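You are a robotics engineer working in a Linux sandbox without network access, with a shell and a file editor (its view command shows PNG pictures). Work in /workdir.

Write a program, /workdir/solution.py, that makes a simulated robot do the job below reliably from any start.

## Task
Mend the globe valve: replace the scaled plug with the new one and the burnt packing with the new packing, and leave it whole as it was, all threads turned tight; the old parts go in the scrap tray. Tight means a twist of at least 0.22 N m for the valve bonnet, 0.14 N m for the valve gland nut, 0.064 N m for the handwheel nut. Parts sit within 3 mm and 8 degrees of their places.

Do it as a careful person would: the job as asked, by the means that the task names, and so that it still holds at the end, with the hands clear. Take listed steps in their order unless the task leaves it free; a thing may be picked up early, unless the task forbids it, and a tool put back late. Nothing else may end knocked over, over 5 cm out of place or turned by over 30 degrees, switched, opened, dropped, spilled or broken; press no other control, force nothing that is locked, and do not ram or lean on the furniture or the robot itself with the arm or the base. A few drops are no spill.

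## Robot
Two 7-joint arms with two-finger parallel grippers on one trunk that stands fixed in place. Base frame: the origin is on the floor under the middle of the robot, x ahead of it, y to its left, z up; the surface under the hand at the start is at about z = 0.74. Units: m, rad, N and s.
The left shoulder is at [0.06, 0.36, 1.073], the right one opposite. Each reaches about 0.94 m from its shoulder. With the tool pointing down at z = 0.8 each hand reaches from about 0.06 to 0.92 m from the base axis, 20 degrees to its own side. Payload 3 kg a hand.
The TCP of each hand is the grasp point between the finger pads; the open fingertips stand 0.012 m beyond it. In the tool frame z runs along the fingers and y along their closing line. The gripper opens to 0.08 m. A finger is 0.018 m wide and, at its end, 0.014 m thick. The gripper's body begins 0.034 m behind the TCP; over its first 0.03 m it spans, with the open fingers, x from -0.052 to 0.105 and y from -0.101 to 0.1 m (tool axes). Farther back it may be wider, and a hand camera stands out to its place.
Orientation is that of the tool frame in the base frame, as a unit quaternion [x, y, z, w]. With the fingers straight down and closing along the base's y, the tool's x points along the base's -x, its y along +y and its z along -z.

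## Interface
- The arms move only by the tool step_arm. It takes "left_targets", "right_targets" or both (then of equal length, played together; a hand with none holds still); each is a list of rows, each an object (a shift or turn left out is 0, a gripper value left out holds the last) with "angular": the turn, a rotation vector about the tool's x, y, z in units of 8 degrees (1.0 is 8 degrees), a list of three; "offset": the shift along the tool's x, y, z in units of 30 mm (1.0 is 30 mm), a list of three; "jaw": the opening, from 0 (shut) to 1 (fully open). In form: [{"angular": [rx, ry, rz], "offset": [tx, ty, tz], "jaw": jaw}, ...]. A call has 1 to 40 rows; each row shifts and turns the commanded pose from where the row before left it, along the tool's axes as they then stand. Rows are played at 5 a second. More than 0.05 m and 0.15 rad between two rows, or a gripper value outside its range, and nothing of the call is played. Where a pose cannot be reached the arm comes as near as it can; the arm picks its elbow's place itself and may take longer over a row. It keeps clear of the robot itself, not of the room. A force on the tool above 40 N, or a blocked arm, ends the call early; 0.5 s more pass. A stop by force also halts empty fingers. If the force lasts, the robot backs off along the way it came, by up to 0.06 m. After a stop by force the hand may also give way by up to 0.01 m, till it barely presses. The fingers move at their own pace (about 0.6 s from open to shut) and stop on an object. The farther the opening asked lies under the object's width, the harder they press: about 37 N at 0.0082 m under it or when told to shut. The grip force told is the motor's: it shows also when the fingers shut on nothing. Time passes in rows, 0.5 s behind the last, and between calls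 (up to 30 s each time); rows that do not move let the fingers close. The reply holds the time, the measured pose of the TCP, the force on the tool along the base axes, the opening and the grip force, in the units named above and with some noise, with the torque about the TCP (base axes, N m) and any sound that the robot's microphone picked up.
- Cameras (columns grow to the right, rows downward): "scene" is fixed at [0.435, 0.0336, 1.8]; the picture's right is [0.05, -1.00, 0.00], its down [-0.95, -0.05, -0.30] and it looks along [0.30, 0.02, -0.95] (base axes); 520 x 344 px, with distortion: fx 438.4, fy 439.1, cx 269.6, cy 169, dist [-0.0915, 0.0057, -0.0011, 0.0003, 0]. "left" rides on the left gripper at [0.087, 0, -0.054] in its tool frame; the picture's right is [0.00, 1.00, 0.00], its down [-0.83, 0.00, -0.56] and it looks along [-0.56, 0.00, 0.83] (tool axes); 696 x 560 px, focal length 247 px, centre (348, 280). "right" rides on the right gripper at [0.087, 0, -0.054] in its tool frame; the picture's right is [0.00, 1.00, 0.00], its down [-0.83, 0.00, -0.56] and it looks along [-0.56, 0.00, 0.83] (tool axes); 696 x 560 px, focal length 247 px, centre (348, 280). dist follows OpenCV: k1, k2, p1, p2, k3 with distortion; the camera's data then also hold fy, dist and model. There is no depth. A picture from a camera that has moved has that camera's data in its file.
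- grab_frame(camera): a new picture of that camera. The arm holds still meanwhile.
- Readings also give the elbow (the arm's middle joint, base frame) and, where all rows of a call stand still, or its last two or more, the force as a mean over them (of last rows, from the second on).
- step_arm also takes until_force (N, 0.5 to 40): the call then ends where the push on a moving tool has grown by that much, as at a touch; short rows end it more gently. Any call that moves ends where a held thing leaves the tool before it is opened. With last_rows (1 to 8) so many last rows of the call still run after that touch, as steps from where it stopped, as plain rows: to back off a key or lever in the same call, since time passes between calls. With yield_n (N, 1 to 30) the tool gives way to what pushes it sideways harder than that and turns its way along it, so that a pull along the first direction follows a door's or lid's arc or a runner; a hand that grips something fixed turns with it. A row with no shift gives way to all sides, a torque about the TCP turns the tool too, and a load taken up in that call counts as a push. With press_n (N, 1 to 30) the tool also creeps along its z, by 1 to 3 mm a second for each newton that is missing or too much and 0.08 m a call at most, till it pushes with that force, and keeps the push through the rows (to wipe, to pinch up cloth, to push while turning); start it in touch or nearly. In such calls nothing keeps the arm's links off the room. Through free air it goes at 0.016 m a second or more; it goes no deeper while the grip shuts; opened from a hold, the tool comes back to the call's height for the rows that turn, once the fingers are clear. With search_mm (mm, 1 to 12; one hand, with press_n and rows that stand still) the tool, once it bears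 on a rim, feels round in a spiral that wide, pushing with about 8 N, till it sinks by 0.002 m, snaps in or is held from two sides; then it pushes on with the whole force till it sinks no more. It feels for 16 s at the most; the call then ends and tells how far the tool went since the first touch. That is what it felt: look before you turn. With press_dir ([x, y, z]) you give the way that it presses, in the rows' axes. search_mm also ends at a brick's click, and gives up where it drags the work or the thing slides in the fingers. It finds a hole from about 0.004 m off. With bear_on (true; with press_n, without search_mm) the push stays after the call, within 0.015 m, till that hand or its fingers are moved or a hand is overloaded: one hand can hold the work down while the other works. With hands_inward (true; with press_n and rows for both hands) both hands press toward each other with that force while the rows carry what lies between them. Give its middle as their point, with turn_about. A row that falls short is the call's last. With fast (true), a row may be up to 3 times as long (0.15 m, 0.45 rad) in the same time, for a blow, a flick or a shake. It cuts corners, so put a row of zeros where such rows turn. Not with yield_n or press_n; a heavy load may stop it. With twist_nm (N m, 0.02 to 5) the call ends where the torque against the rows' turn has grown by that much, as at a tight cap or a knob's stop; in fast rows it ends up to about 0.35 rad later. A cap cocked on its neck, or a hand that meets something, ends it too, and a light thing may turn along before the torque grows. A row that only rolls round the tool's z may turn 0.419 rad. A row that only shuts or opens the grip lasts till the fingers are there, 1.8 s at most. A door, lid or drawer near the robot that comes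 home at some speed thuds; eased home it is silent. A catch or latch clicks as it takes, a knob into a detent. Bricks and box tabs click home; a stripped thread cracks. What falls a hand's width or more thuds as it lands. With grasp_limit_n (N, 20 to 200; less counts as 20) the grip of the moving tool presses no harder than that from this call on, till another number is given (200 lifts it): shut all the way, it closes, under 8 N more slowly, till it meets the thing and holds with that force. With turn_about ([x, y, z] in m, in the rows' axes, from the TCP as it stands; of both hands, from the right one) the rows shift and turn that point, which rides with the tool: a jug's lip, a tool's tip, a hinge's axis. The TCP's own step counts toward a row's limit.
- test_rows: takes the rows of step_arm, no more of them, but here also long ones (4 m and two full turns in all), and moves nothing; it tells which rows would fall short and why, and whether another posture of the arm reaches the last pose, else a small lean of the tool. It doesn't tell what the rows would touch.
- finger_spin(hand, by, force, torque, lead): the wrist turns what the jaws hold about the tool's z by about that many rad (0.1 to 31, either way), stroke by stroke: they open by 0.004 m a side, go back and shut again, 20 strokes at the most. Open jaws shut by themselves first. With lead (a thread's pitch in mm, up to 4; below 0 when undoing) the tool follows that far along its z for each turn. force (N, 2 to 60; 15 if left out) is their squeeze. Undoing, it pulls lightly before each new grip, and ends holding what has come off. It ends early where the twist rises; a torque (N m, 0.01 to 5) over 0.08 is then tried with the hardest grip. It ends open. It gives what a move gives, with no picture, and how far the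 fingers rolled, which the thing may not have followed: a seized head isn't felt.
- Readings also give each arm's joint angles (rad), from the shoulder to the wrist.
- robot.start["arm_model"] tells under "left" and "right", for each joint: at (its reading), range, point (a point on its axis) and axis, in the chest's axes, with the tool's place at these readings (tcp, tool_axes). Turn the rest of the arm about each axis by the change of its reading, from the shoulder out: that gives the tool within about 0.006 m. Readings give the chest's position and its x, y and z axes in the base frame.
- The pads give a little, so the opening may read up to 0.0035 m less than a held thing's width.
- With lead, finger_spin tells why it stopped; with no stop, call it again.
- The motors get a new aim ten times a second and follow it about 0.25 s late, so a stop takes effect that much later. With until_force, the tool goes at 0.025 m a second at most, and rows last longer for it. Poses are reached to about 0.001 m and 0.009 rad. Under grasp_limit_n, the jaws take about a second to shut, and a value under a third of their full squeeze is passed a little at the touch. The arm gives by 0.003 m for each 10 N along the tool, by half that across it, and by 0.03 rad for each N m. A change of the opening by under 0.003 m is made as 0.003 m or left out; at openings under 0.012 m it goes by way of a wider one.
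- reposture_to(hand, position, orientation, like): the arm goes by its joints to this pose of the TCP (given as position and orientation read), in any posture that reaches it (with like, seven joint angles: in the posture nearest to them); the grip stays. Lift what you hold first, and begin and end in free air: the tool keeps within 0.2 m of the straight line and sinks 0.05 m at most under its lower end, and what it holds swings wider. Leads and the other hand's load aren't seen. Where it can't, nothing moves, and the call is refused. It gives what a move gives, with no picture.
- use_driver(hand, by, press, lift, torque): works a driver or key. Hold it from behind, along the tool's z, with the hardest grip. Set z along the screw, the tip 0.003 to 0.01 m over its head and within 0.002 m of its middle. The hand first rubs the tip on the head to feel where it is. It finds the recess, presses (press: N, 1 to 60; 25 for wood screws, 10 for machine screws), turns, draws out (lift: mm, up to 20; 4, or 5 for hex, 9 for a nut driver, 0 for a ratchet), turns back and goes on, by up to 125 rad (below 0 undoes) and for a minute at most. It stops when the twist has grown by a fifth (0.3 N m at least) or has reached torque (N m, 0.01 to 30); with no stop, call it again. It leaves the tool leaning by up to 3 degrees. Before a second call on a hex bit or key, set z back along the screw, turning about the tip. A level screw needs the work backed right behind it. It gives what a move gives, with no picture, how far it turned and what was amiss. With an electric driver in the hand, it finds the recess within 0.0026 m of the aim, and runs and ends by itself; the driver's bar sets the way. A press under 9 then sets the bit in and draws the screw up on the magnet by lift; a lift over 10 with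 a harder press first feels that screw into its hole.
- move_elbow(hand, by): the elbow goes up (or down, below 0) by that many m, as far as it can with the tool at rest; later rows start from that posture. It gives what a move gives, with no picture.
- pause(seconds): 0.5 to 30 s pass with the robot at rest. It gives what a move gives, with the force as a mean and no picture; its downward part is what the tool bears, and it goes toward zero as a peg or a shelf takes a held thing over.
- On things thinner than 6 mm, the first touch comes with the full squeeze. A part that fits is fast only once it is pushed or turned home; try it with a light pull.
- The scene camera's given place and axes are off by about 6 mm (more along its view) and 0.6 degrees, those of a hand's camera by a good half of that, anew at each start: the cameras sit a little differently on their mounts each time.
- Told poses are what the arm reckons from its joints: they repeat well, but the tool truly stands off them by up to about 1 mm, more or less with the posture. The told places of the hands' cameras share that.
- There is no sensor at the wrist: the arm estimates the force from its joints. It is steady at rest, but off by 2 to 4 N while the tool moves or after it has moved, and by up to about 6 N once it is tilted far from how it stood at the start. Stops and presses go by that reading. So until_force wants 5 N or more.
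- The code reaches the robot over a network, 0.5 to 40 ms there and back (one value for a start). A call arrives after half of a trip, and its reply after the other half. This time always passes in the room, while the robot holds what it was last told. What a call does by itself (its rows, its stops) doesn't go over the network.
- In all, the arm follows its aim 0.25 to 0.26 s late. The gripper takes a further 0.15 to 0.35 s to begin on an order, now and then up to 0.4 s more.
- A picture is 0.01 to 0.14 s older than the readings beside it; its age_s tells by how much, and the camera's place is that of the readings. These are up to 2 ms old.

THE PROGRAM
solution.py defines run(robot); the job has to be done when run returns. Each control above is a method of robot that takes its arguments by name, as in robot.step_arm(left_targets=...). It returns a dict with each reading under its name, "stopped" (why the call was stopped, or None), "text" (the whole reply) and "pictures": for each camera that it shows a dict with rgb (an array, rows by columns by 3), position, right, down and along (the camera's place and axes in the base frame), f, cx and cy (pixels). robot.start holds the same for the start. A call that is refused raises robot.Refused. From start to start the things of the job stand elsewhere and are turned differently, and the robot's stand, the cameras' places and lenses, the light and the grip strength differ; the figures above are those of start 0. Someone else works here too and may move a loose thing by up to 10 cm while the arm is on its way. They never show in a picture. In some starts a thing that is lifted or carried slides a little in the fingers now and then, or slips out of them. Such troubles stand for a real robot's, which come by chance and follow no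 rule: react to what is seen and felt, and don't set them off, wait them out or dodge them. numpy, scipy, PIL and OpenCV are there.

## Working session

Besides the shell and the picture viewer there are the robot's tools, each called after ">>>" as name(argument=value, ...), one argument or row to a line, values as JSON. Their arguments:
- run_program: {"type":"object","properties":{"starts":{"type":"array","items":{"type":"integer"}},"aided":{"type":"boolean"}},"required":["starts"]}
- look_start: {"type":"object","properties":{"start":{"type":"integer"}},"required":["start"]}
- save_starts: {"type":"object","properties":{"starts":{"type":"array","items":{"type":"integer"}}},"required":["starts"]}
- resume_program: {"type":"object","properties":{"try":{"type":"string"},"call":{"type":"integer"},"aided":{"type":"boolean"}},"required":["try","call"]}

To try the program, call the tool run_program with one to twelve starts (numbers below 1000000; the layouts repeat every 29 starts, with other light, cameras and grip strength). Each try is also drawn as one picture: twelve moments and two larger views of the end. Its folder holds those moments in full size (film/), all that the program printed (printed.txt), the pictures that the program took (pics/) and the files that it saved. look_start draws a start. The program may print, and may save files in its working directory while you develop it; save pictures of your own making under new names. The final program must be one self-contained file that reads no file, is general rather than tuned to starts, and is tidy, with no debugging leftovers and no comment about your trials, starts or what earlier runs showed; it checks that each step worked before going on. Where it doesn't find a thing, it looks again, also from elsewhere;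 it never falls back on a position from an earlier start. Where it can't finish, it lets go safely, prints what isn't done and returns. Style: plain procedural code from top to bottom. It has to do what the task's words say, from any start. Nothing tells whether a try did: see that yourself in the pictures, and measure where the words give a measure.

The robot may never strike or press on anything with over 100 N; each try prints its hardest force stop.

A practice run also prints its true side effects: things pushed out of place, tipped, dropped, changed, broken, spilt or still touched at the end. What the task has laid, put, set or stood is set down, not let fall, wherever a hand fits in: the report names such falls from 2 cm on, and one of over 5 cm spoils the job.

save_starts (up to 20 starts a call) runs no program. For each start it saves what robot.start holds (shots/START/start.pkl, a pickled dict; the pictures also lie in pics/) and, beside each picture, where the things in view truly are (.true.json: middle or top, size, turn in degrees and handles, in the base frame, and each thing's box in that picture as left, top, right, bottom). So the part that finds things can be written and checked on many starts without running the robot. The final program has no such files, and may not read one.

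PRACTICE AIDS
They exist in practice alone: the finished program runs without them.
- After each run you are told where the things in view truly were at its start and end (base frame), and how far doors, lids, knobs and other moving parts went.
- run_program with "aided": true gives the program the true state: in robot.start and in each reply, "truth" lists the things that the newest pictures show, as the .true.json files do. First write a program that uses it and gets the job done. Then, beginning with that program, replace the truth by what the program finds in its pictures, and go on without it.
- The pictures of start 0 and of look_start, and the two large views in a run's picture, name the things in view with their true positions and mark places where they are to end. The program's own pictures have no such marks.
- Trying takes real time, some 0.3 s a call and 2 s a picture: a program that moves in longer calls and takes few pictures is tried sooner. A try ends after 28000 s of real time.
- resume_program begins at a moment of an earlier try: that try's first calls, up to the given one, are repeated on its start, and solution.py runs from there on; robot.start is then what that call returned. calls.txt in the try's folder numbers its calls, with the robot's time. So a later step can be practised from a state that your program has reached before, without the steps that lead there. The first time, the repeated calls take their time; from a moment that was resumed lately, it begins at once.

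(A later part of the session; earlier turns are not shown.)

```bash
cd /workdir; cat src/c_room.py src/d_see.py
```

```text
# ---------------------------------------------------------------- room for the hand

def box_points(xs, ys, zs, spacing=0.012):
    grid = [np.linspace(a, b, int(np.ceil(abs(b - a) / spacing)) + 1) for a, b in (xs, ys, zs)]
    return np.stack(np.meshgrid(*grid), -1).reshape(-1, 3)


HAND_BODY = np.vstack([
    box_points((-0.02, 0.02), (-0.10, 0.10), (-0.10, -0.034)),
    box_points((-0.052, -0.028), (-0.03, 0.03), (-0.078, -0.042)),
    box_points((0.074, 0.108), (-0.022, 0.022), (-0.08, -0.047)),
    box_points((0.02, 0.074), (-0.022, 0.022), (-0.08, -0.062)),
    box_points((-0.045, 0.045), (-0.045, 0.045), (-0.26, -0.10), 0.02),
])


def finger_points(opening):
    pad = box_points((-0.009, 0.009), (0, 0.014), (-0.006, FINGERTIP), 0.007)
    bar = box_points((-0.009, 0.009), (0.004, 0.016), (-0.034, -0.006), 0.007)
    bar[:, 1] -= 0.7 * (bar[:, 2] + 0.006)
    finger = np.vstack([pad, bar]) + [0, opening / 2, 0]
    return np.vstack([finger, finger * [1, -1, 1]])


def box_gap(points, middle, yaw, size, top):
    local = (points - [*middle[:2], 0]) @ spin(yaw)
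    beyond = np.column_stack([np.abs(local[:, :2]) - np.array(size) / 2, points[:, 2] - top])
    return np.linalg.norm(np.maximum(beyond, 0), axis=1) + np.minimum(beyond.max(1), 0)


def rod_gap(points, foot, axis, length, radius):
    along = (points - foot) @ axis
    across = np.linalg.norm(points - foot - np.outer(along, axis), axis=1)
    beyond = np.column_stack([across - radius, np.abs(along - length / 2) - length / 2])
    return np.linalg.norm(np.maximum(beyond, 0), axis=1) + np.minimum(beyond.max(1), 0)


def clutter_gap(points):
    """Distance from the flat things on the table, such as the board and the tray."""
    corner, distances = scene['bare']
    across = sample(distances, (points - corner)[:, 1::-1] / MAP_CELL)
    above = points[:, 2] - TABLE - 0.022
    return np.where(across > 0, np.hypot(across, np.maximum(above, 0)), above)


def gap(points, skip=None):
    """Distance of each point from the valve, the tray's walls, the leaflet and the loose parts."""
    valve, yaw = scene['valve'], scene['valve yaw']
    gaps = [box_gap(points, valve, yaw, BASE_SIZE, FLOORS['base']),
            box_gap(points, valve, yaw, (0.04, 0.106), TABLE + 0.066),
            rod_gap(points, valve, UP, BODY_TOP, 0.025)]
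    gaps += [box_gap(points, valve + side * heading(yaw + np.pi / 2), yaw, (0.068, 0.016), TABLE + 0.072)
             for side in (-0.044, 0.044)]
    gaps += [rod_gap(points, valve + UP * z, UP, PARTS[name]['tall'], PARTS[name]['wide'] / 2)
             for name, z in fitted.items()]
    gaps += [rod_gap(points, part['foot'], part['axes'][:, 2], PARTS[name]['tall'], PARTS[name]['wide'] / 2)
             for name, part in loose.items() if name != skip]
    if 'tray' in scene:
        gaps.append(np.maximum(box_gap(points, *scene['tray'], TRAY_SIZE + 0.002, TABLE + 0.022),
                               -box_gap(points, *scene['tray'], TRAY_SIZE - 0.01, np.inf)))
    if 'leaflet' in scene:
        middle, yaw = scene['leaflet']
        local = (points - middle) @ spin(yaw)
        gaps.append(np.maximum(0.38 * local[:, 2] - 0.92 * local[:, 0], np.abs(local[:, 1]) - LEAFLET_WIDTH / 2))
    return np.min(gaps, 0)


def room(pose, opening, skip=None):
    """How much room the hand has at a pose and on its way down to it."""
    axes = axes_of(pose)
    body = HAND_BODY @ axes.T + pose[:3]
    fingers = finger_points(opening) @ axes.T + pose[:3]
    return min(body[:, 2].min() - TABLE + 0.004, gap(body).min(), clutter_gap(body).min(),
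               gap(fingers, skip).min() + 0.004, gap(np.vstack([body, fingers]) + UP * 0.06, skip).min() + 0.004)


def free_spot(hands, margin=0.07):
    """A bare place in front of the valve that these hands reach."""
    valve = scene['valve']
    spots = box_points((-0.29, -0.13), (-0.3, 0.3), (0, 0), 0.01) + valve
    space = np.minimum(gap(spots), clutter_gap(spots))
    cost = np.linalg.norm(spots - valve, axis=1) + 10 * np.maximum(margin - space, 0)
    for hand in hands:
        away = np.linalg.norm(spots[:, :2] - link['shoulder'][hand][:2], axis=1)
        cost += 0.3 * np.abs(away - 0.5) + 20 * np.maximum(away - 0.72, 0) + 20 * np.maximum(0.36 - away, 0)
    return spots[np.argmin(cost)]


# ---------------------------------------------------------------- pictures

def view_of(picture, camera, point, axes):
    """A picture taken with the tool at this pose: the camera's place and maps of the colours and edges."""
    colours = cv2.GaussianBlur(picture['rgb'].astype(np.float32), (0, 0), 0.7) / camera['white']
    tones = np.sqrt(colours + 0.05)
    vivid = tones + CHROMA * (tones - tones.mean(2, keepdims=True))
    dx, dy = (cv2.Sobel(vivid, cv2.CV_32F, *order, scale=0.125) for order in ((1, 0), (0, 1)))
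    edges = np.dstack([(dx * dx - dy * dy).mean(2), (2 * dx * dy).mean(2), (dx * dx + dy * dy).mean(2)])
    grain = cv2.GaussianBlur(edges[..., :2] / (edges[..., 2:] + FAINT ** 2), (0, 0), 0.6)
    logs = np.log(colours + 0.02)
    hues = np.dstack([logs.mean(2), logs[..., 0] - logs[..., 1], logs[..., 1] - logs[..., 2]])
    return dict(eye=point + axes @ camera['place'], axes=axes @ camera['axes'], focal=picture['f'],
                centre=np.array([picture['cx'], picture['cy']]) - 0.5, hues=hues, edges=edges, grain=grain,
                clear=np.ones(colours.shape[:2], np.float32))


def project(view, points):
    local = (points - view['eye']) @ view['axes']
    return view['centre'] + view['focal'] * local[..., :2] / np.maximum(local[..., 2:], 1e-3)


def sample(image, pixels, method=cv2.INTER_LINEAR):
    """Values of an image at an array of pixels with one or two leading axes."""
    if pixels.ndim == 2:
        return sample(image, pixels[None], method)[0]
    return cv2.remap(image, np.asarray(pixels, np.float32), None, method)


def hull(pixels):
    return cv2.convexHull(pixels.clip(-3000, 3000).round().astype(np.int32))


def blank_out(view, points):
    points = points[(points - view['eye']) @ view['axes'][:, 2] > 0.01]
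    if len(points):
        cv2.fillConvexPoly(view['clear'], hull(project(view, points)), 0)


def look(hand):
    """A new view from a hand, with the parts of it that the hands hide left out."""
    call('pause', seconds=0.5)
    view = view_of(call('grab_frame', camera=hand)['pictures'][hand], cameras[hand], *tool(hand))
    for which in {hand, link['holding'] or hand}:
        (point, axes), fingers = tool(which), finger_points(reading(which, 'opening'))
        for side in (-1, 1):
            for piece in (fingers[:, 2] >= -0.006, fingers[:, 2] <= -0.006):
                blank_out(view, point + fingers[piece & (side * fingers[:, 1] > 0)] @ axes.T)
        blank_out(view, point + box_points((-0.03, 0.03), (-0.1, 0.1), (-0.08, -0.03)) @ axes.T)
    return view


def novelty(hues, first):
    """How surely each pixel differs from an earlier view from the same place, from 0 to 1."""
    square = np.ones((3, 3))
    beyond = np.maximum(hues - cv2.dilate(first, square), cv2.erode(first, square) - hues).clip(0)
    change = cv2.GaussianBlur(np.linalg.norm(beyond / np.float32([0.1, 0.06, 0.08]), axis=2), (0, 0), 1.5)
    return cv2.dilate(1 - np.exp(-change ** 2), np.ones((5, 5)))


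def likeness(hues, colour, shade=0.0):
    """How near some hues come to a colour in some depth of shadow, from 0 to 1."""
    mean, spread = np.float32(COLOURS[colour][:2])
    mean[0] -= shade
    return np.exp(-0.5 * (((hues - mean) / spread) ** 2).sum(-1))


# ---------------------------------------------------------------- fitting outlines to edges

def dashes(corners, spacing=0.0012):
    """An outline is a set of short dashes, each given by its two ends. These run along a path."""
    paths = [np.linspace(a, b, int(np.linalg.norm(np.subtract(b, a)) / spacing) + 2)
             for a, b in zip(corners, corners[1:])]
    return np.vstack([np.stack([path[:-1], path[1:]], 1) for path in paths])


def ring(radius, z, spacing=0.0012):
    angles = np.linspace(0, TURN, int(TURN * radius / spacing) + 8)
    path = np.column_stack([radius * np.cos(angles), radius * np.sin(angles), np.full(len(angles), z)])
    return np.stack([path[:-1], path[1:]], 1)


def unhidden(sections, outline, eye):
    """The dashes that a turned shape does not hide from the eye."""
    solid = np.zeros((800, 140), np.uint8)
    for section in sections:
        cv2.fillPoly(solid, [np.round(4000 * section).astype(np.int32)], 1)
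    solid = cv2.erode(solid, np.ones((3, 3), np.uint8))
    middle = outline.mean(1)
    way = (eye - middle) / np.linalg.norm(eye - middle, axis=1, keepdims=True)
    rays = middle[:, None] + way[:, None] * np.arange(0.001, 0.09, 0.001)[:, None]
    places = 4000 * np.dstack([np.hypot(rays[..., 0], rays[..., 1]), rays[..., 2]])
    return outline[~sample(solid, places, cv2.INTER_NEAREST).any(1)]


def turned_outline(sections, eye):
    """The rims and the sides of a turned shape as seen from a point in its own frame."""
    outline = [ring(radius, z) for section in sections for radius, z in section if radius > 0]
    toward, away = np.arctan2(eye[1], eye[0]), np.hypot(eye[0], eye[1])
    for section in sections:
        for (r0, z0), (r1, z1) in zip(section, section[1:]):
            if z1 > z0 + 0.002:
                cosine = (r0 + (r1 - r0) / (z1 - z0) * (eye[2] - z0)) / max(away, 1e-6)
                for angle in toward + np.array([-1, 1]) * np.arccos(cosine) if abs(cosine) < 1 else []:
                    outline.append(dashes([r0 * heading(angle) + UP * z0, r1 * heading(angle) + UP * z1]))
    return unhidden(sections, np.vstack(outline), eye)


def normals_of(pixels):
    """Unit normals of projected dashes, and their doubled angles as the edge maps hold them."""
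    angle = np.arctan2(*(pixels[:, 0] - pixels[:, 1]).T * [[-1], [1]])
    return np.column_stack([np.cos(angle), np.sin(angle)]), np.column_stack([np.cos(2 * angle), np.sin(2 * angle)])


def match(view, outline, shifts):
    """How well an outline lies on edges of the picture, from -1 to 1, for each of some shifts."""
    ends = project(view, outline + shifts.mean(0))
    lengths = np.linalg.norm(ends[:, 0] - ends[:, 1], axis=1)
    middles, moves = (np.float32(points @ view['axes']).T for points in (outline.mean(1) - view['eye'], shifts))
    x, y, depth = middles[:, None] + moves[..., None]
    scale = np.float32(view['focal']) / np.maximum(depth, 1e-3)
    pixels = cv2.merge([x * scale + float(view['centre'][0]), y * scale + float(view['centre'][1])])
    weights = sample(view['clear'], pixels) * np.float32(lengths / lengths.sum())
    grain = (sample(view['grain'], pixels) * weights[..., None]).reshape(len(shifts), -1)
    return grain @ normals_of(ends)[1].ravel() / np.maximum(weights.sum(1), 0.6)


def snap(view, pixels, reach):
    """For each projected dash, the best edge across it: its pixel, the normal and a weight."""
    middle, (normal, doubled) = pixels.mean(1), normals_of(pixels)
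    steps = np.arange(-reach, reach + 0.1, 0.25)
    edges = sample(view['edges'], middle[:, None] + steps[:, None] * normal[:, None], cv2.INTER_CUBIC)
    strength = (edges[..., :2] * doubled[:, None]).sum(2).clip(0)
    inner = strength[:, 1:-1]
    worth = (inner >= strength[:, :-2]) * (inner > strength[:, 2:]) * inner / (inner + 4 * FAINT ** 2)
    best = (worth * np.exp(-(steps[1:-1] / reach) ** 2)).argmax(1)
    weight = worth[np.arange(len(best)), best] * sample(view['clear'], middle)
    return middle + steps[1:-1][best, None] * normal, normal, weight


def settle(view, outline_of, guess, spread):
    """Adjusts some values, each free by about its spread, till the outline lies on the edges."""
    values = guess = np.array(guess, float)
    for reach in (3.5, 2.5, 1.75, 1.75):
        target, normal, weight = snap(view, project(view, outline_of(values)), reach)

        def errors(trial):
            misses = ((project(view, outline_of(trial).mean(1)) - target) * normal).sum(1)
            return np.append(weight * misses / (1 + misses ** 2) ** 0.25, 2 * (trial - guess) / spread)
        values = least_squares(errors, values, x_scale=spread, max_nfev=8).x
    return values


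def grid(reach, spacing, height=0.0):
    return box_points((-reach, reach), (-reach, reach), (-height, height), spacing)


def pad_outline(opening):
    """The straight edges of the two black pads, in the tool's frame."""
    pad = np.vstack([dashes(np.array(path) / 1000 + PAD_SHIFT, 0.0007) for path in (
        [(9, 1.8, 12), (9, 9.38, 12), (9, 9.38, -2.4)],
        [(7, 7.96, -3.39), (-7.44, 7.96, -3.39), (-7.44, -0.24, -3.39), (-7.44, -0.24, 1.6)])]) + [0, opening / 2, 0]
    return np.vstack([pad, pad * [1, -1, 1]])


def calibrate(hand):
    """Finds how the camera really sits on the hand from where it sees the pads. False if it can't make them out."""
    picture = call('grab_frame', camera=hand)['pictures'][hand]
    point, axes = tool(hand)
    camera = {'place': axes.T @ (picture['position'] - point),
              'axes': axes.T @ np.column_stack([picture['right'], picture['down'], picture['along']]),
              'white': np.median(picture['rgb'][:280].reshape(-1, 3), 0).astype(np.float32)}
    view = view_of(picture, camera, np.zeros(3), np.eye(3))
    pads, shifts = pad_outline(reading(hand, 'opening')), grid(0.013, 0.001, 0.013)
    scores = np.concatenate([match(view, pads[::2], some) for some in np.array_split(shifts, 4)])

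    def roll(values):
        return Rotation.from_rotvec(values[3] * camera['axes'][:, 2]).as_matrix()
    values = settle(view, lambda trial: pads @ roll(trial).T + trial[:3], [*shifts[scores.argmax()], 0],
                    np.full(4, 0.01))
    camera.update(place=roll(values).T @ (camera['place'] - values[:3]), axes=roll(values).T @ camera['axes'])
    if scores.max() > 0.6:
        cameras[hand] = camera
    return hand in cameras
```

```bash
cd /workdir; cat src/d_find.py src/d_search.py
```

```text
# ---------------------------------------------------------------- finding things

def sections_of(heights):
    """The half sections of some parts that stand on one axis at these heights, in metres."""
    return [np.array(SECTIONS[name]) / 1000 + [0, z] for name, z in heights.items()]


def shape(name, bonnet_at=0.0):
    """The sections of a part that is off the valve; the spindle keeps its bonnet."""
    return sections_of({name: 0.0, 'bonnet': bonnet_at} if name == 'spindle' else {name: 0.0})


def underside(name, axis):
    """How far a part reaches below its foot when its axis points this way."""
    radius, z = np.vstack(shape(name)).T
    return (radius * np.hypot(axis[0], axis[1]) - z * axis[2]).max()


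def middle_of(name, foot, axes):
    return foot + axes[:, 2] * PARTS[name]['tall'] / 2


def level_map(middle, reach):
    """A square of points, level with and round a point, as rows along x and columns along y."""
    steps = np.arange(-reach, reach, MAP_CELL)
    return middle + np.dstack(np.meshgrid(steps, steps, [0.0], indexing='ij'))


def candidates(views, colour, middle, reach, size):
    """Places level with a point where the views agree on a patch of a colour, the likeliest first."""
    points, total, weight = level_map(middle, reach), 0, 0
    for view in views:
        pixels = project(view, points)
        seen = sample(view['clear'], pixels) * (0.2 / np.linalg.norm(points - view['eye'], axis=2)) ** 2
        busy = cv2.GaussianBlur(np.linalg.norm(view['grain'], axis=2), (0, 0), 2) if size < 0.01 else 1
        alike = np.dstack([likeness(view['hues'], colour, shade) * busy * view.get('new', 1) for shade in SHADES])
        total, weight = total + seen[..., None] * sample(alike, pixels), weight + seen[..., None]
    near, round_about = (cv2.GaussianBlur(total / (weight + 0.1), (0, 0), k * size / MAP_CELL) for k in (1, 3))
    worth = (near - 1.5 * round_about).max(2)
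    peaks = (worth == cv2.dilate(worth, np.ones((13, 13)))) & (worth > 0.01)
    return points[peaks][np.argsort(-worth[peaks])]


def best_views(views, point, count):
    """The views that show a point from nearest and are least hidden round it."""
    def worth(view):
        clear = sample(view['clear'], project(view, point + grid(0.015, 0.005)))
        return clear.mean() / np.linalg.norm(view['eye'] - point)
    return sorted(views, key=worth)[-count:]


def scan(views, outlines, shifts):
    """The best match over some shifts, and that shift; each view has its own outline."""
    scores = [match(view, outline, shifts) for view, outline in zip(views, outlines)]
    scores = (np.mean(scores, 0) + np.max(scores, 0)) / 2
    return scores.max(), shifts[scores.argmax()]


def fit_rigid(views, outline, middle, shifts, yaws):
    """The match, place and yaw of an outline of straight edges."""
    best = (-1, middle, 0.0)
    for yaw in yaws:
        score, shift = scan(views, [outline @ spin(yaw).T + middle] * len(views), shifts)
        best = max(best, (score, middle + shift, yaw), key=lambda fit: fit[0])
    return best


def rectangle(x, y, z, spacing=0.003):
    return dashes([(-x, -y, z), (x, -y, z), (x, y, z), (-x, y, z), (-x, -y, z)], spacing)


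def find_tray(views, middle, reach):
    rim = rectangle(*(TRAY_SIZE / 2 - 0.001), 0.021, 0.005)
    shifts, yaws = grid(0.024, 0.002), np.radians(np.arange(0, 180, 3))
    fits = [fit_rigid(best_views(views, point, 2), rim, point - UP * 0.01, shifts, yaws)
            for point in candidates(views, 'yellow', middle + UP * 0.01, reach, 0.03)[:3]]
    score, middle, yaw = max(fits, key=lambda fit: fit[0], default=(0, None, None))
    if score > 0.3:
        scene['tray'] = middle, yaw
    return score > 0.3


def in_tray(point):
    middle, yaw = scene['tray']
    return (np.abs((point - middle) @ spin(yaw))[:2] < TRAY_SIZE / 2).all()


def find_leaflet(views):
    half = LEAFLET_WIDTH / 2
    corners = [(0.06, -half, 0.15), (0, -half, 0.001), (0, half, 0.001), (0.06, half, 0.15)]
    ahead, yaws = box_points((0.06, 0.35), (0, 0), (0, 0), 0.001), np.radians(np.arange(-25, 25, 0.5))
    score, middle, yaw = fit_rigid(views, dashes(corners[1:3], 0.006), scene['valve'], ahead, yaws)
    aside = np.outer(np.arange(-0.2, 0.2, 0.002), heading(yaw + np.pi / 2))
    if score > 0.3:
        scene['leaflet'] = fit_rigid(views, dashes(corners, 0.006), middle, aside, [yaw])[1:]


def map_table(views):
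    """Notes for each place on the table how far it is from anything that is not bare table."""
    points = level_map(scene['valve'], 0.6)
    bare = np.max([sample(likeness(view['hues'], 'table') * view['clear'], project(view, points))
                   for view in views], 0)
    bare = cv2.medianBlur((bare > 0.25).astype(np.uint8), 11)
    scene['bare'] = points[0, 0], MAP_CELL * cv2.distanceTransform(bare, cv2.DIST_L2, 5)


def fit_valve(views, foot, shifts):
    """The best match and shift of the valve as it is built up now, or with a lost part still on it; and the outline."""
    fits = []
    for extra in [{}] + [standing(name, rest_height(name)) for name in lost if name in PARTS]:
        sections = sections_of({'body': 0.0, **fitted, **extra})
        outlines = [turned_outline(sections, view['eye'] - foot) + foot for view in views]
        fits.append((*scan(views, [outline[::2] for outline in outlines], shifts), outlines[0]))
    return max(fits, key=lambda fit: fit[0])


def find_valve(views, middle, reach):
    """Looks for the valve, built up as far as it now is, within a reach of a point."""
    fits = [(0, middle)]
    for point in candidates(views, 'copper', middle + UP * 0.06, reach, 0.015)[:3]:
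        foot = point - UP * 0.06
        score, shift, _ = fit_valve(views, foot, grid(0.04, 0.0012))
        fits.append((score, foot + shift))
    score, foot = max(fits, key=lambda fit: fit[0])
    if score > 0.3:
        scene['valve'] = foot
        see_valve_yaw(views)
    return score > 0.3


def see_valve_yaw(views):
    clamps = np.vstack([rectangle(0.026, 0.0058, 0.065) + [0, y, 0] for y in (-0.0438, 0.0438)])
    outline = np.vstack([clamps, rectangle(0.044, 0.0695, 0.018)])
    score, _, yaw = fit_rigid(views, outline, scene['valve'], grid(0.002, 0.001), np.radians(np.arange(-90, 90)))
    if score > 0.3:
        scene['valve yaw'] = yaw


def see_valve(hand):
    """Returns a view of the valve, and finds its axis afresh unless a lost part may be hiding it."""
    view, foot = look(hand), scene['valve']
    score, shift, outline = fit_valve([view], foot, grid(0.008, 0.0007))
    if score < 0.3:
        if not find_valve([view], foot, 0.16):
            lost['valve'] = foot
        raise Setback('the valve is not where it was')
    if all('plug' in name for name in lost.keys() & PARTS.keys()):
        shift = settle(view, lambda trial: outline + trial, shift, np.array([0.003, 0.003, 0.0001]))
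        scene['valve'] = foot + shift * [1, 1, 0]
    return view


def silhouette(view, sections, foot, axes):
    """The pixels that a turned shape covers."""
    covered = np.zeros(view['clear'].shape, np.uint8)
    for section in sections:
        rims = [project(view, ring(radius, z, 0.004)[:, 0] @ axes.T + foot) for radius, z in section]
        for pair in zip(rims, rims[1:]):
            cv2.fillConvexPoly(covered, hull(np.vstack(pair)), 1)
    return covered


def unexplained(view, name):
    """A view without the things that might be mistaken for a part."""
    view, valve = {**view, 'clear': view['clear'].copy()}, scene['valve']
    solids = [(shape(other), part['foot'], part['axes']) for other, part in loose.items() if other != name]
    for solid in [(sections_of({'body': 0.0, **fitted}), valve, np.eye(3)), *solids]:
        view['clear'] *= 1 - silhouette(view, *solid)
    for side in (-1, 1):
        clamp = box_points((-0.032, 0.032), (0.038 * side, 0.05 * side), (0.06, 0.071))
        blank_out(view, valve + clamp @ spin(scene['valve yaw']).T)
    if 'leaflet' in scene:
        middle, yaw = scene['leaflet']
        wedge = box_points((0, 0.16), (-LEAFLET_WIDTH / 2 - 0.01, LEAFLET_WIDTH / 2 + 0.01), (0, 0.1), 0.02)
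        blank_out(view, middle + wedge[wedge[:, 0] >= 0.4 * wedge[:, 2]] @ spin(yaw).T)
    return view


def tint(view, name, foot, axes):
    """How well a loose part's colour fills its silhouette and ends there, from 0 to 1. Steel is like the table."""
    inside, colour = silhouette(view, shape(name), foot, axes), PARTS[name]['colour']
    outside = cv2.dilate(inside, np.ones((11, 11))) - cv2.dilate(inside, np.ones((5, 5)))
    regions = [view['hues'][region * view['clear'] > 0] for region in (inside, outside)]
    within, beyond = (np.array([likeness(hues, colour, shade).sum() / max(len(hues), 9) for shade in SHADES])
                      for hues in regions)
    return np.clip((within - beyond * (colour != 'steel')).max() / COLOURS[colour][2], 0, 1)


def height_on_valve(view, name):
    """The height at which the view shows a part on the valve, or None. The spindle is known by its bonnet."""
    valve, rest, fits = scene['valve'], rest_height(name), [(0.3, None)]
    shown = 'bonnet' if name == 'spindle' else name
    others = sections_of({'body': 0.0, **fitted})
    for z in np.arange(rest - 0.003, min(rest + 0.05, SPINDLE_TIP + 0.004), 0.0005):
        outline = turned_outline(sections_of({shown: standing(name, z)[shown]}), view['eye'] - valve)
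        outline = unhidden(others, outline, view['eye'] - valve)
        if len(outline):
            within = sample(view['hues'], project(view, valve + outline.mean(1) * [0.85, 0.85, 1]))
            coloured = min(max(likeness(within, PARTS[shown]['colour'], shade).mean() for shade in SHADES) / 0.25, 1)
            across = np.outer(np.linspace(-0.001, 0.001, 5), view['axes'][:, 0])
            fits.append((scan([view], [outline + valve], across)[0] * coloured, z))
    return max(fits, key=lambda fit: fit[0])[1]


def resting(name, point, tilt, toward):
    """Foot and axes of a part that rests over a point of a floor, with its axis tilted toward a heading."""
    axes = spin(toward) @ Rotation.from_rotvec([0, tilt, 0]).as_matrix()
    return point - axes[:, 2] * [1, 1, 0] * PARTS[name]['tall'] / 2 + UP * underside(name, axes[:, 2]), axes


def part_outline(view, name, foot, axes):
    """The outline of a loose part in its own frame."""
    return turned_outline(shape(name), (view['eye'] - foot) @ axes)


def stances(name):
    """The tilts and headings in which a part may come to rest."""
    headings = np.arange(0, np.pi if name in REVERSIBLE else TURN, np.pi / 12)
    tilts = np.radians([80, 98] if 'plug' in name else [] if name in ('wheel', 'washer') else [90])
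    flipped = [(np.pi, 0.0)] if name in ('nut', 'gland') else []
    return [(0.0, 0.0)] + flipped + [(tilt, toward) for tilt in tilts for toward in headings]


def fit_loose(views, name, point, reach):
    """Fits of a part in each stance round a point, the best first: score, the point under it, tilt and heading."""
    point, fits = np.array([*point[:2], floor_under(point, 0.0) + 0.0045]), []
    shifts = grid(reach, 1.7 * np.linalg.norm(views[-1]['eye'] - point) / views[-1]['focal'])
    shifts = np.vstack([shifts - UP * 0.0045, shifts + UP * 0.0045])
    for tilt, toward in stances(name):
        foot, axes = resting(name, point, tilt, toward)
        outlines = [part_outline(view, name, foot, axes)[::2] @ axes.T + foot for view in views]
        score, shift = scan(views, outlines, shifts)
        score *= max(tint(view, name, foot + shift, axes) for view in views)
        fits.append((score, point + shift, tilt, toward))
        if len(fits) == 2 and max(fits[0][0], score) > 0.75:
            break
    return sorted(fits, key=lambda fit: -fit[0])


def floor_under(point, z):
    """The height of what a part rests on that is seen over a point at about a height."""
    if in_tray(point):
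        return FLOORS['tray']
    if (np.abs((point - scene['valve']) @ spin(scene['valve yaw']))[:2] < BASE_SIZE / 2).all():
        return FLOORS['base']
    return FLOORS['board' if z > TABLE + 0.006 and clutter_gap(point[None])[0] < 0.01 else 'table']


def refine(view, name, fit):
    """Makes a fit exact and puts it on a floor."""
    _, point, tilt, toward = fit
    outline = part_outline(view, name, *resting(name, point, tilt, toward))

    def placed(values):
        foot, axes = resting(name, values[:3], *values[3:])
        return outline @ axes.T + foot
    lying = 0 < tilt < np.pi
    play = [0.15 if lying and PARTS[name]['tall'] > 0.04 else 0.0001, 0.15 if lying else 0.0001]
    values = settle(view, placed, [*point, tilt, toward], np.array([0.01, 0.01, 0.01, *play]))
    floor = floor_under(values[:3], values[2])
    values[:3] += (values[:3] - view['eye']) * (floor - values[2]) / (values[2] - view['eye'][2])
    values = settle(view, placed, values, np.array([0.01, 0.01, 0.0001, *play]))
    score = match(view, placed(values), np.zeros((1, 3)))[0] * tint(view, name, *resting(name, values[:3], *values[3:]))
    return score, np.array([*values[:2], floor]), *values[3:]


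def likely_places(views, name, middle, reach, count):
    """For each patch of a part's colour its fits there, the best patch first."""
    level = np.array([*middle[:2], TABLE + 0.003 + min(PARTS[name]['tall'] / 2, 0.015)])
    points = candidates(views, PARTS[name]['colour'], level, reach, min(PARTS[name]['wide'] / 3, 0.009))
    points = [point for point in points[:60] if gap(point[None] + UP * 0.014, name)[0] > 0.002
              and min(distance(hand, point) for hand in SIDE) < 0.95]
    places = [fit_loose(best_views(views, point, 2), name, point, 0.01 + PARTS[name]['tall'] / 6)
              for point in points[:count]]
    return sorted(places, key=lambda fits: -fits[0][0])


def crispness(view, name, foot, axes):
    """Like the score of a fit, but faint edges count for less; it tells a part's stances apart."""
    pixels = project(view, part_outline(view, name, foot, axes) @ axes.T + foot)
    strength = (sample(view['edges'], pixels.mean(1))[:, :2] * normals_of(pixels)[1]).sum(1).clip(0)
    weights = np.linalg.norm(pixels[:, 0] - pixels[:, 1], axis=1) * sample(view['clear'], pixels.mean(1))
    return weights @ (strength / (strength + CRISP ** 2)) / max(weights.sum(), 1) * tint(view, name, foot, axes)


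def same_way(name, axis, other):
    return (abs(axis @ other) if name in REVERSIBLE else axis @ other) > 0.9


def agreed_fit(view, name, fits):
    """Of some fits at one place, the one that this look and the earlier ones at that place speak for most."""
    place, said = opinions.get(name, (None, []))
    if not said or apart(place, fits[0][1]) > 0.012:
        said = [[(UP, 0.03)]]
    poses = [resting(name, *fit[1:]) for fit in fits]
    worths = np.array([crispness(view, name, *pose) for pose in poses])
    axes = [pose[1][:, 2] for pose in poses]
    earlier = [sum(max(worth * same_way(name, axis, other) for other, worth in opinion) for opinion in said)
               for axis in axes]
    opinions[name] = fits[0][1], [*said, list(zip(axes, (worths - worths.max() + 0.15).clip(0)))]
    return fits[np.argmax(worths + earlier)]


def see_loose(view, name, near):
    """Finds a loose part exactly in a close view, at or about a point. Its score, or zero if it is not there."""
    view = unexplained(view, name)
    fits = [refine(view, name, fit) for fit in fit_loose([view], name, near, 0.014)[:8]]
    if max(fit[0] for fit in fits) < 0.65:
        fits += [refine(view, name, fit) for some in likely_places([view], name, near, 0.13, 4)[:2] for fit in some[:6]]
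    trust = [fit[0] * (1.5 if apart(fit[1], near) < 0.012 else 1) for fit in fits]
    score, place = fits[np.argmax(trust)][:2]
    if max(trust) < PARTS[name]['least']:
        return 0.0
    rivals = [fit for fit in fits if apart(fit[1], place) < 0.008 and fit[0] > score / 2]
    _, point, tilt, toward = agreed_fit(view, name, rivals)
    foot, axes = resting(name, point, tilt, toward)
    if name == 'wheel':
        axes = spin(spoke_yaw(view, foot + axes[:, 2] * 0.005) - toward) @ axes
    forget(name)
    loose[name] = {'foot': foot, 'axes': axes, 'floor': point[2]}
    return score


def spoke_yaw(view, middle):
    """The yaw of the handwheel's four spokes."""
    angles = np.radians(np.arange(360))
    rays = np.column_stack([np.cos(angles), np.sin(angles), 0 * angles])
    points = middle + UP * 0.0015 + rays * np.linspace(0.016, 0.019, 4)[:, None, None]
    red = likeness(sample(view['hues'], project(view, points)), 'red').mean(0)
    return np.angle(red @ np.exp(4j * angles)) / 4


def see_held(hand, view):
    """Corrects how the held part sits in the fingers, if the view shows that it has slid or swung between the pads."""
    grip, (point, axes) = held[hand], tool(hand)
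    name, pivot = grip['name'], np.array([0, 0, 0.005])
    outline = turned_outline(shape(name, -BONNET_HANG), ((view['eye'] - point) @ axes - grip['foot']) @ grip['axes'])
    slides, fits = box_points((-0.008, 0.008), (0, 0), (-0.003, 0.02), 0.0005), []
    for angle in np.radians(np.arange(-24, 25, 3)):
        turn = Rotation.from_rotvec([0, angle, 0]).as_matrix()
        foot, inside = pivot + turn @ (grip['foot'] - pivot), turn @ grip['axes']
        scores = match(view, (outline @ inside.T + foot) @ axes.T + point, slides @ axes.T)
        scores -= 0.2 * (np.abs(slides[:, 0]) > 0.0002) + 0.12 * (angle != 0) + 8 * np.abs(slides[:, 2])
        fits.append((scores.max(), foot + slides[scores.argmax()], inside))
    score, foot, inside = max(fits, key=lambda fit: fit[0])
    if score > 0.25:
        grip.update(foot=foot, axes=inside)


# ---------------------------------------------------------------- looking about

def look_from(hand, point, yaw=0.0):
    """A view with the open hand upright at a point, or as near to it as the arm reaches."""
    point = point - max(distance(hand, point) - 0.75, 0) * heading(bearing(hand, point))
    travel(hand, make_pose(point, yaw), 0.08)
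    return look(hand)


def look_at(point):
    """A view of a place on the table from as low as there is room for."""
    hand = min(SIDE, key=lambda hand: distance(hand, point))
    yaw = bearing(hand, point)
    over = np.array([*point[:2], TABLE]) - max(distance(hand, point) - 0.75, 0.02) * heading(yaw)
    heights = [z for z in (0.08, 0.11, 0.15) if room(make_pose(over + UP * z, yaw), 0.08) > 0.025]
    return look_from(hand, over + UP * min(heights, default=0.24), yaw)


def look_round(turn=0.0):
    """Views of the table on both sides of the valve and in front of it; those seen before tell what is new."""
    views = [look_from(hand, scene['lookout'] + [x, y, 0], turn * SIDE[hand]) for hand, x, y in (
        ('left', -0.2, 0.3), ('left', -0.02, 0.33), ('left', -0.05, 0.12), ('left', -0.25, 0.05),
        ('right', -0.2, -0.2), ('right', -0.03, -0.2))]
    for view, first in zip(views, [] if turn else scene.get('first views', [])):
        view['new'] = novelty(view['hues'], first)
    return views


def search_valve():
    """Looks for the valve with both hands, from one place after another."""
    for ahead, aside in ((0.46, -0.14), (0.40, -0.26), (0.55, -0.05)):
        views = []
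        for hand in SIDE:
            point = link['shoulder'][hand] + [ahead, aside * SIDE[hand], -0.03]
            travel(hand, make_pose(point, 0.0), 0.08)
            if hand in cameras or calibrate(hand):
                views.append(look(hand))
        if len(views) == 2 and find_valve(views, np.array([0.65, 0, TABLE]), 0.35):
            lost.pop('valve', None)
            return
    raise Setback('the valve is not to be seen')


def search_tray():
    for turn in (0.0, 0.4):
        if find_tray(look_round(turn), scene['valve'], 0.55):
            lost.pop('tray', None)
            return
    raise Setback('the scrap tray is not to be seen')


def seen_on_valve(name):
    """Looks from two sides whether a part is on the valve, and notes its height there."""
    hand = valve_hands()[0]
    for turn in (0.0, -0.7):
        view = over_valve(hand, SPINDLE_TIP + 0.03, bearing(hand, scene['valve']) + turn * SIDE[hand], 0.08)
        height = height_on_valve(view, name)
        if height is not None:
            note_fitted(name, height)
            return True
    return False


def felt_on_valve(name):
    """Pinches its way down the valve's axis for a part. One that hangs or leans there is set down on the table."""
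    hand, size, spindle = valve_hands()[0], PARTS[name], 'spindle' in fitted
    lowest = max(rest_height(name) + size['grip'], LOWEST_OVER_SPINDLE if spindle else 0.0)
    yaw, highest = bearing(hand, scene['valve']), max(valve_top() + min(size['tall'], 0.03), lowest)
    over_valve(hand, SPINDLE_TIP + 0.05, yaw, 0.08)
    for height in np.arange(lowest, highest + 0.013, 0.013)[::-1]:
        touched = feel(hand, make_pose(on_axis(height), yaw), force=8, step=0.005)
        width = set_jaws(hand, 0)
        if width < (0.0125 if spindle else 0.003):
            set_jaws(hand, 0.08)
            if touched:
                break
        elif spindle and height == lowest and not touched:
            set_jaws(hand, clearing(name))
            note_fitted(name, rest_height(name))
            return True
        else:
            forget(name)
            held[hand] = dict(name=name, foot=UP * size['grip'], axes=DOWN, width=width)
            draw_off(hand)
            set_down(hand, free_spot([hand]))
            return True
    return False


def promising(views, name):
    """The places on the table where some views may show a part."""
    places = likely_places([unexplained(view, name) for view in views], name, scene['valve'], 0.55, 10)
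    return [fits[0][1] for fits in places[:4] if fits[0][0] > 0.15]


def inspect(name, places):
    """Takes a close look at some places. True if one shows a part beyond doubt; else the best sighting is noted."""
    best, sighting = 0.0, None
    for place in places:
        score = see_loose(look_at(place), name, place)
        if score > PARTS[name]['least'] + 0.15:
            return True
        if score > best:
            best, sighting = score, loose[name]
    if sighting:
        loose[name] = sighting
    return False


def search_table(name):
    """Looks all over the table for a part, and once more at a doubtful sighting."""
    doubtful = [middle_of(name, loose[name]['foot'], loose[name]['axes'])] if name in loose else []
    forget(name)
    for turn in (0.0, 0.4):
        inspect(name, promising(look_round(turn), name) + doubtful)
        if name in loose:
            return
    print(f'The {name} is nowhere to be seen.')


def search(name):
    """Looks for something that is lost; for a part, round where it was last, on the valve and all over the table."""
    if name in ('valve', 'tray'):
        return search_valve() if name == 'valve' else search_tray()
    last = lost[name]
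    if apart(last, scene['valve']) > 0.07 and inspect(name, [last]):
        return
    lost[name] = last
    if not (name != 'follower' and seen_on_valve(name)) and not felt_on_valve(name):
        search_table(name)


def survey():
    """Finds the valve, the tray, the leaflet, the bare parts of the table and the two spares."""
    search_valve()
    scene['lookout'] = scene['valve'] + UP * 0.25
    views = look_round()
    find_valve(best_views(views, scene['valve'] + UP * 0.1, 3), scene['valve'], 0.05)
    map_table(views)
    find_leaflet(views)
    if not find_tray(views, scene['valve'], 0.55):
        search_tray()
    for name in ('new plug', 'new packing'):
        if not inspect(name, promising(views, name)):
            search_table(name)
        if name not in loose:
            raise Setback(f'the {name} is not to be seen')
    scene['first views'] = [view['hues'] for view in views]
```

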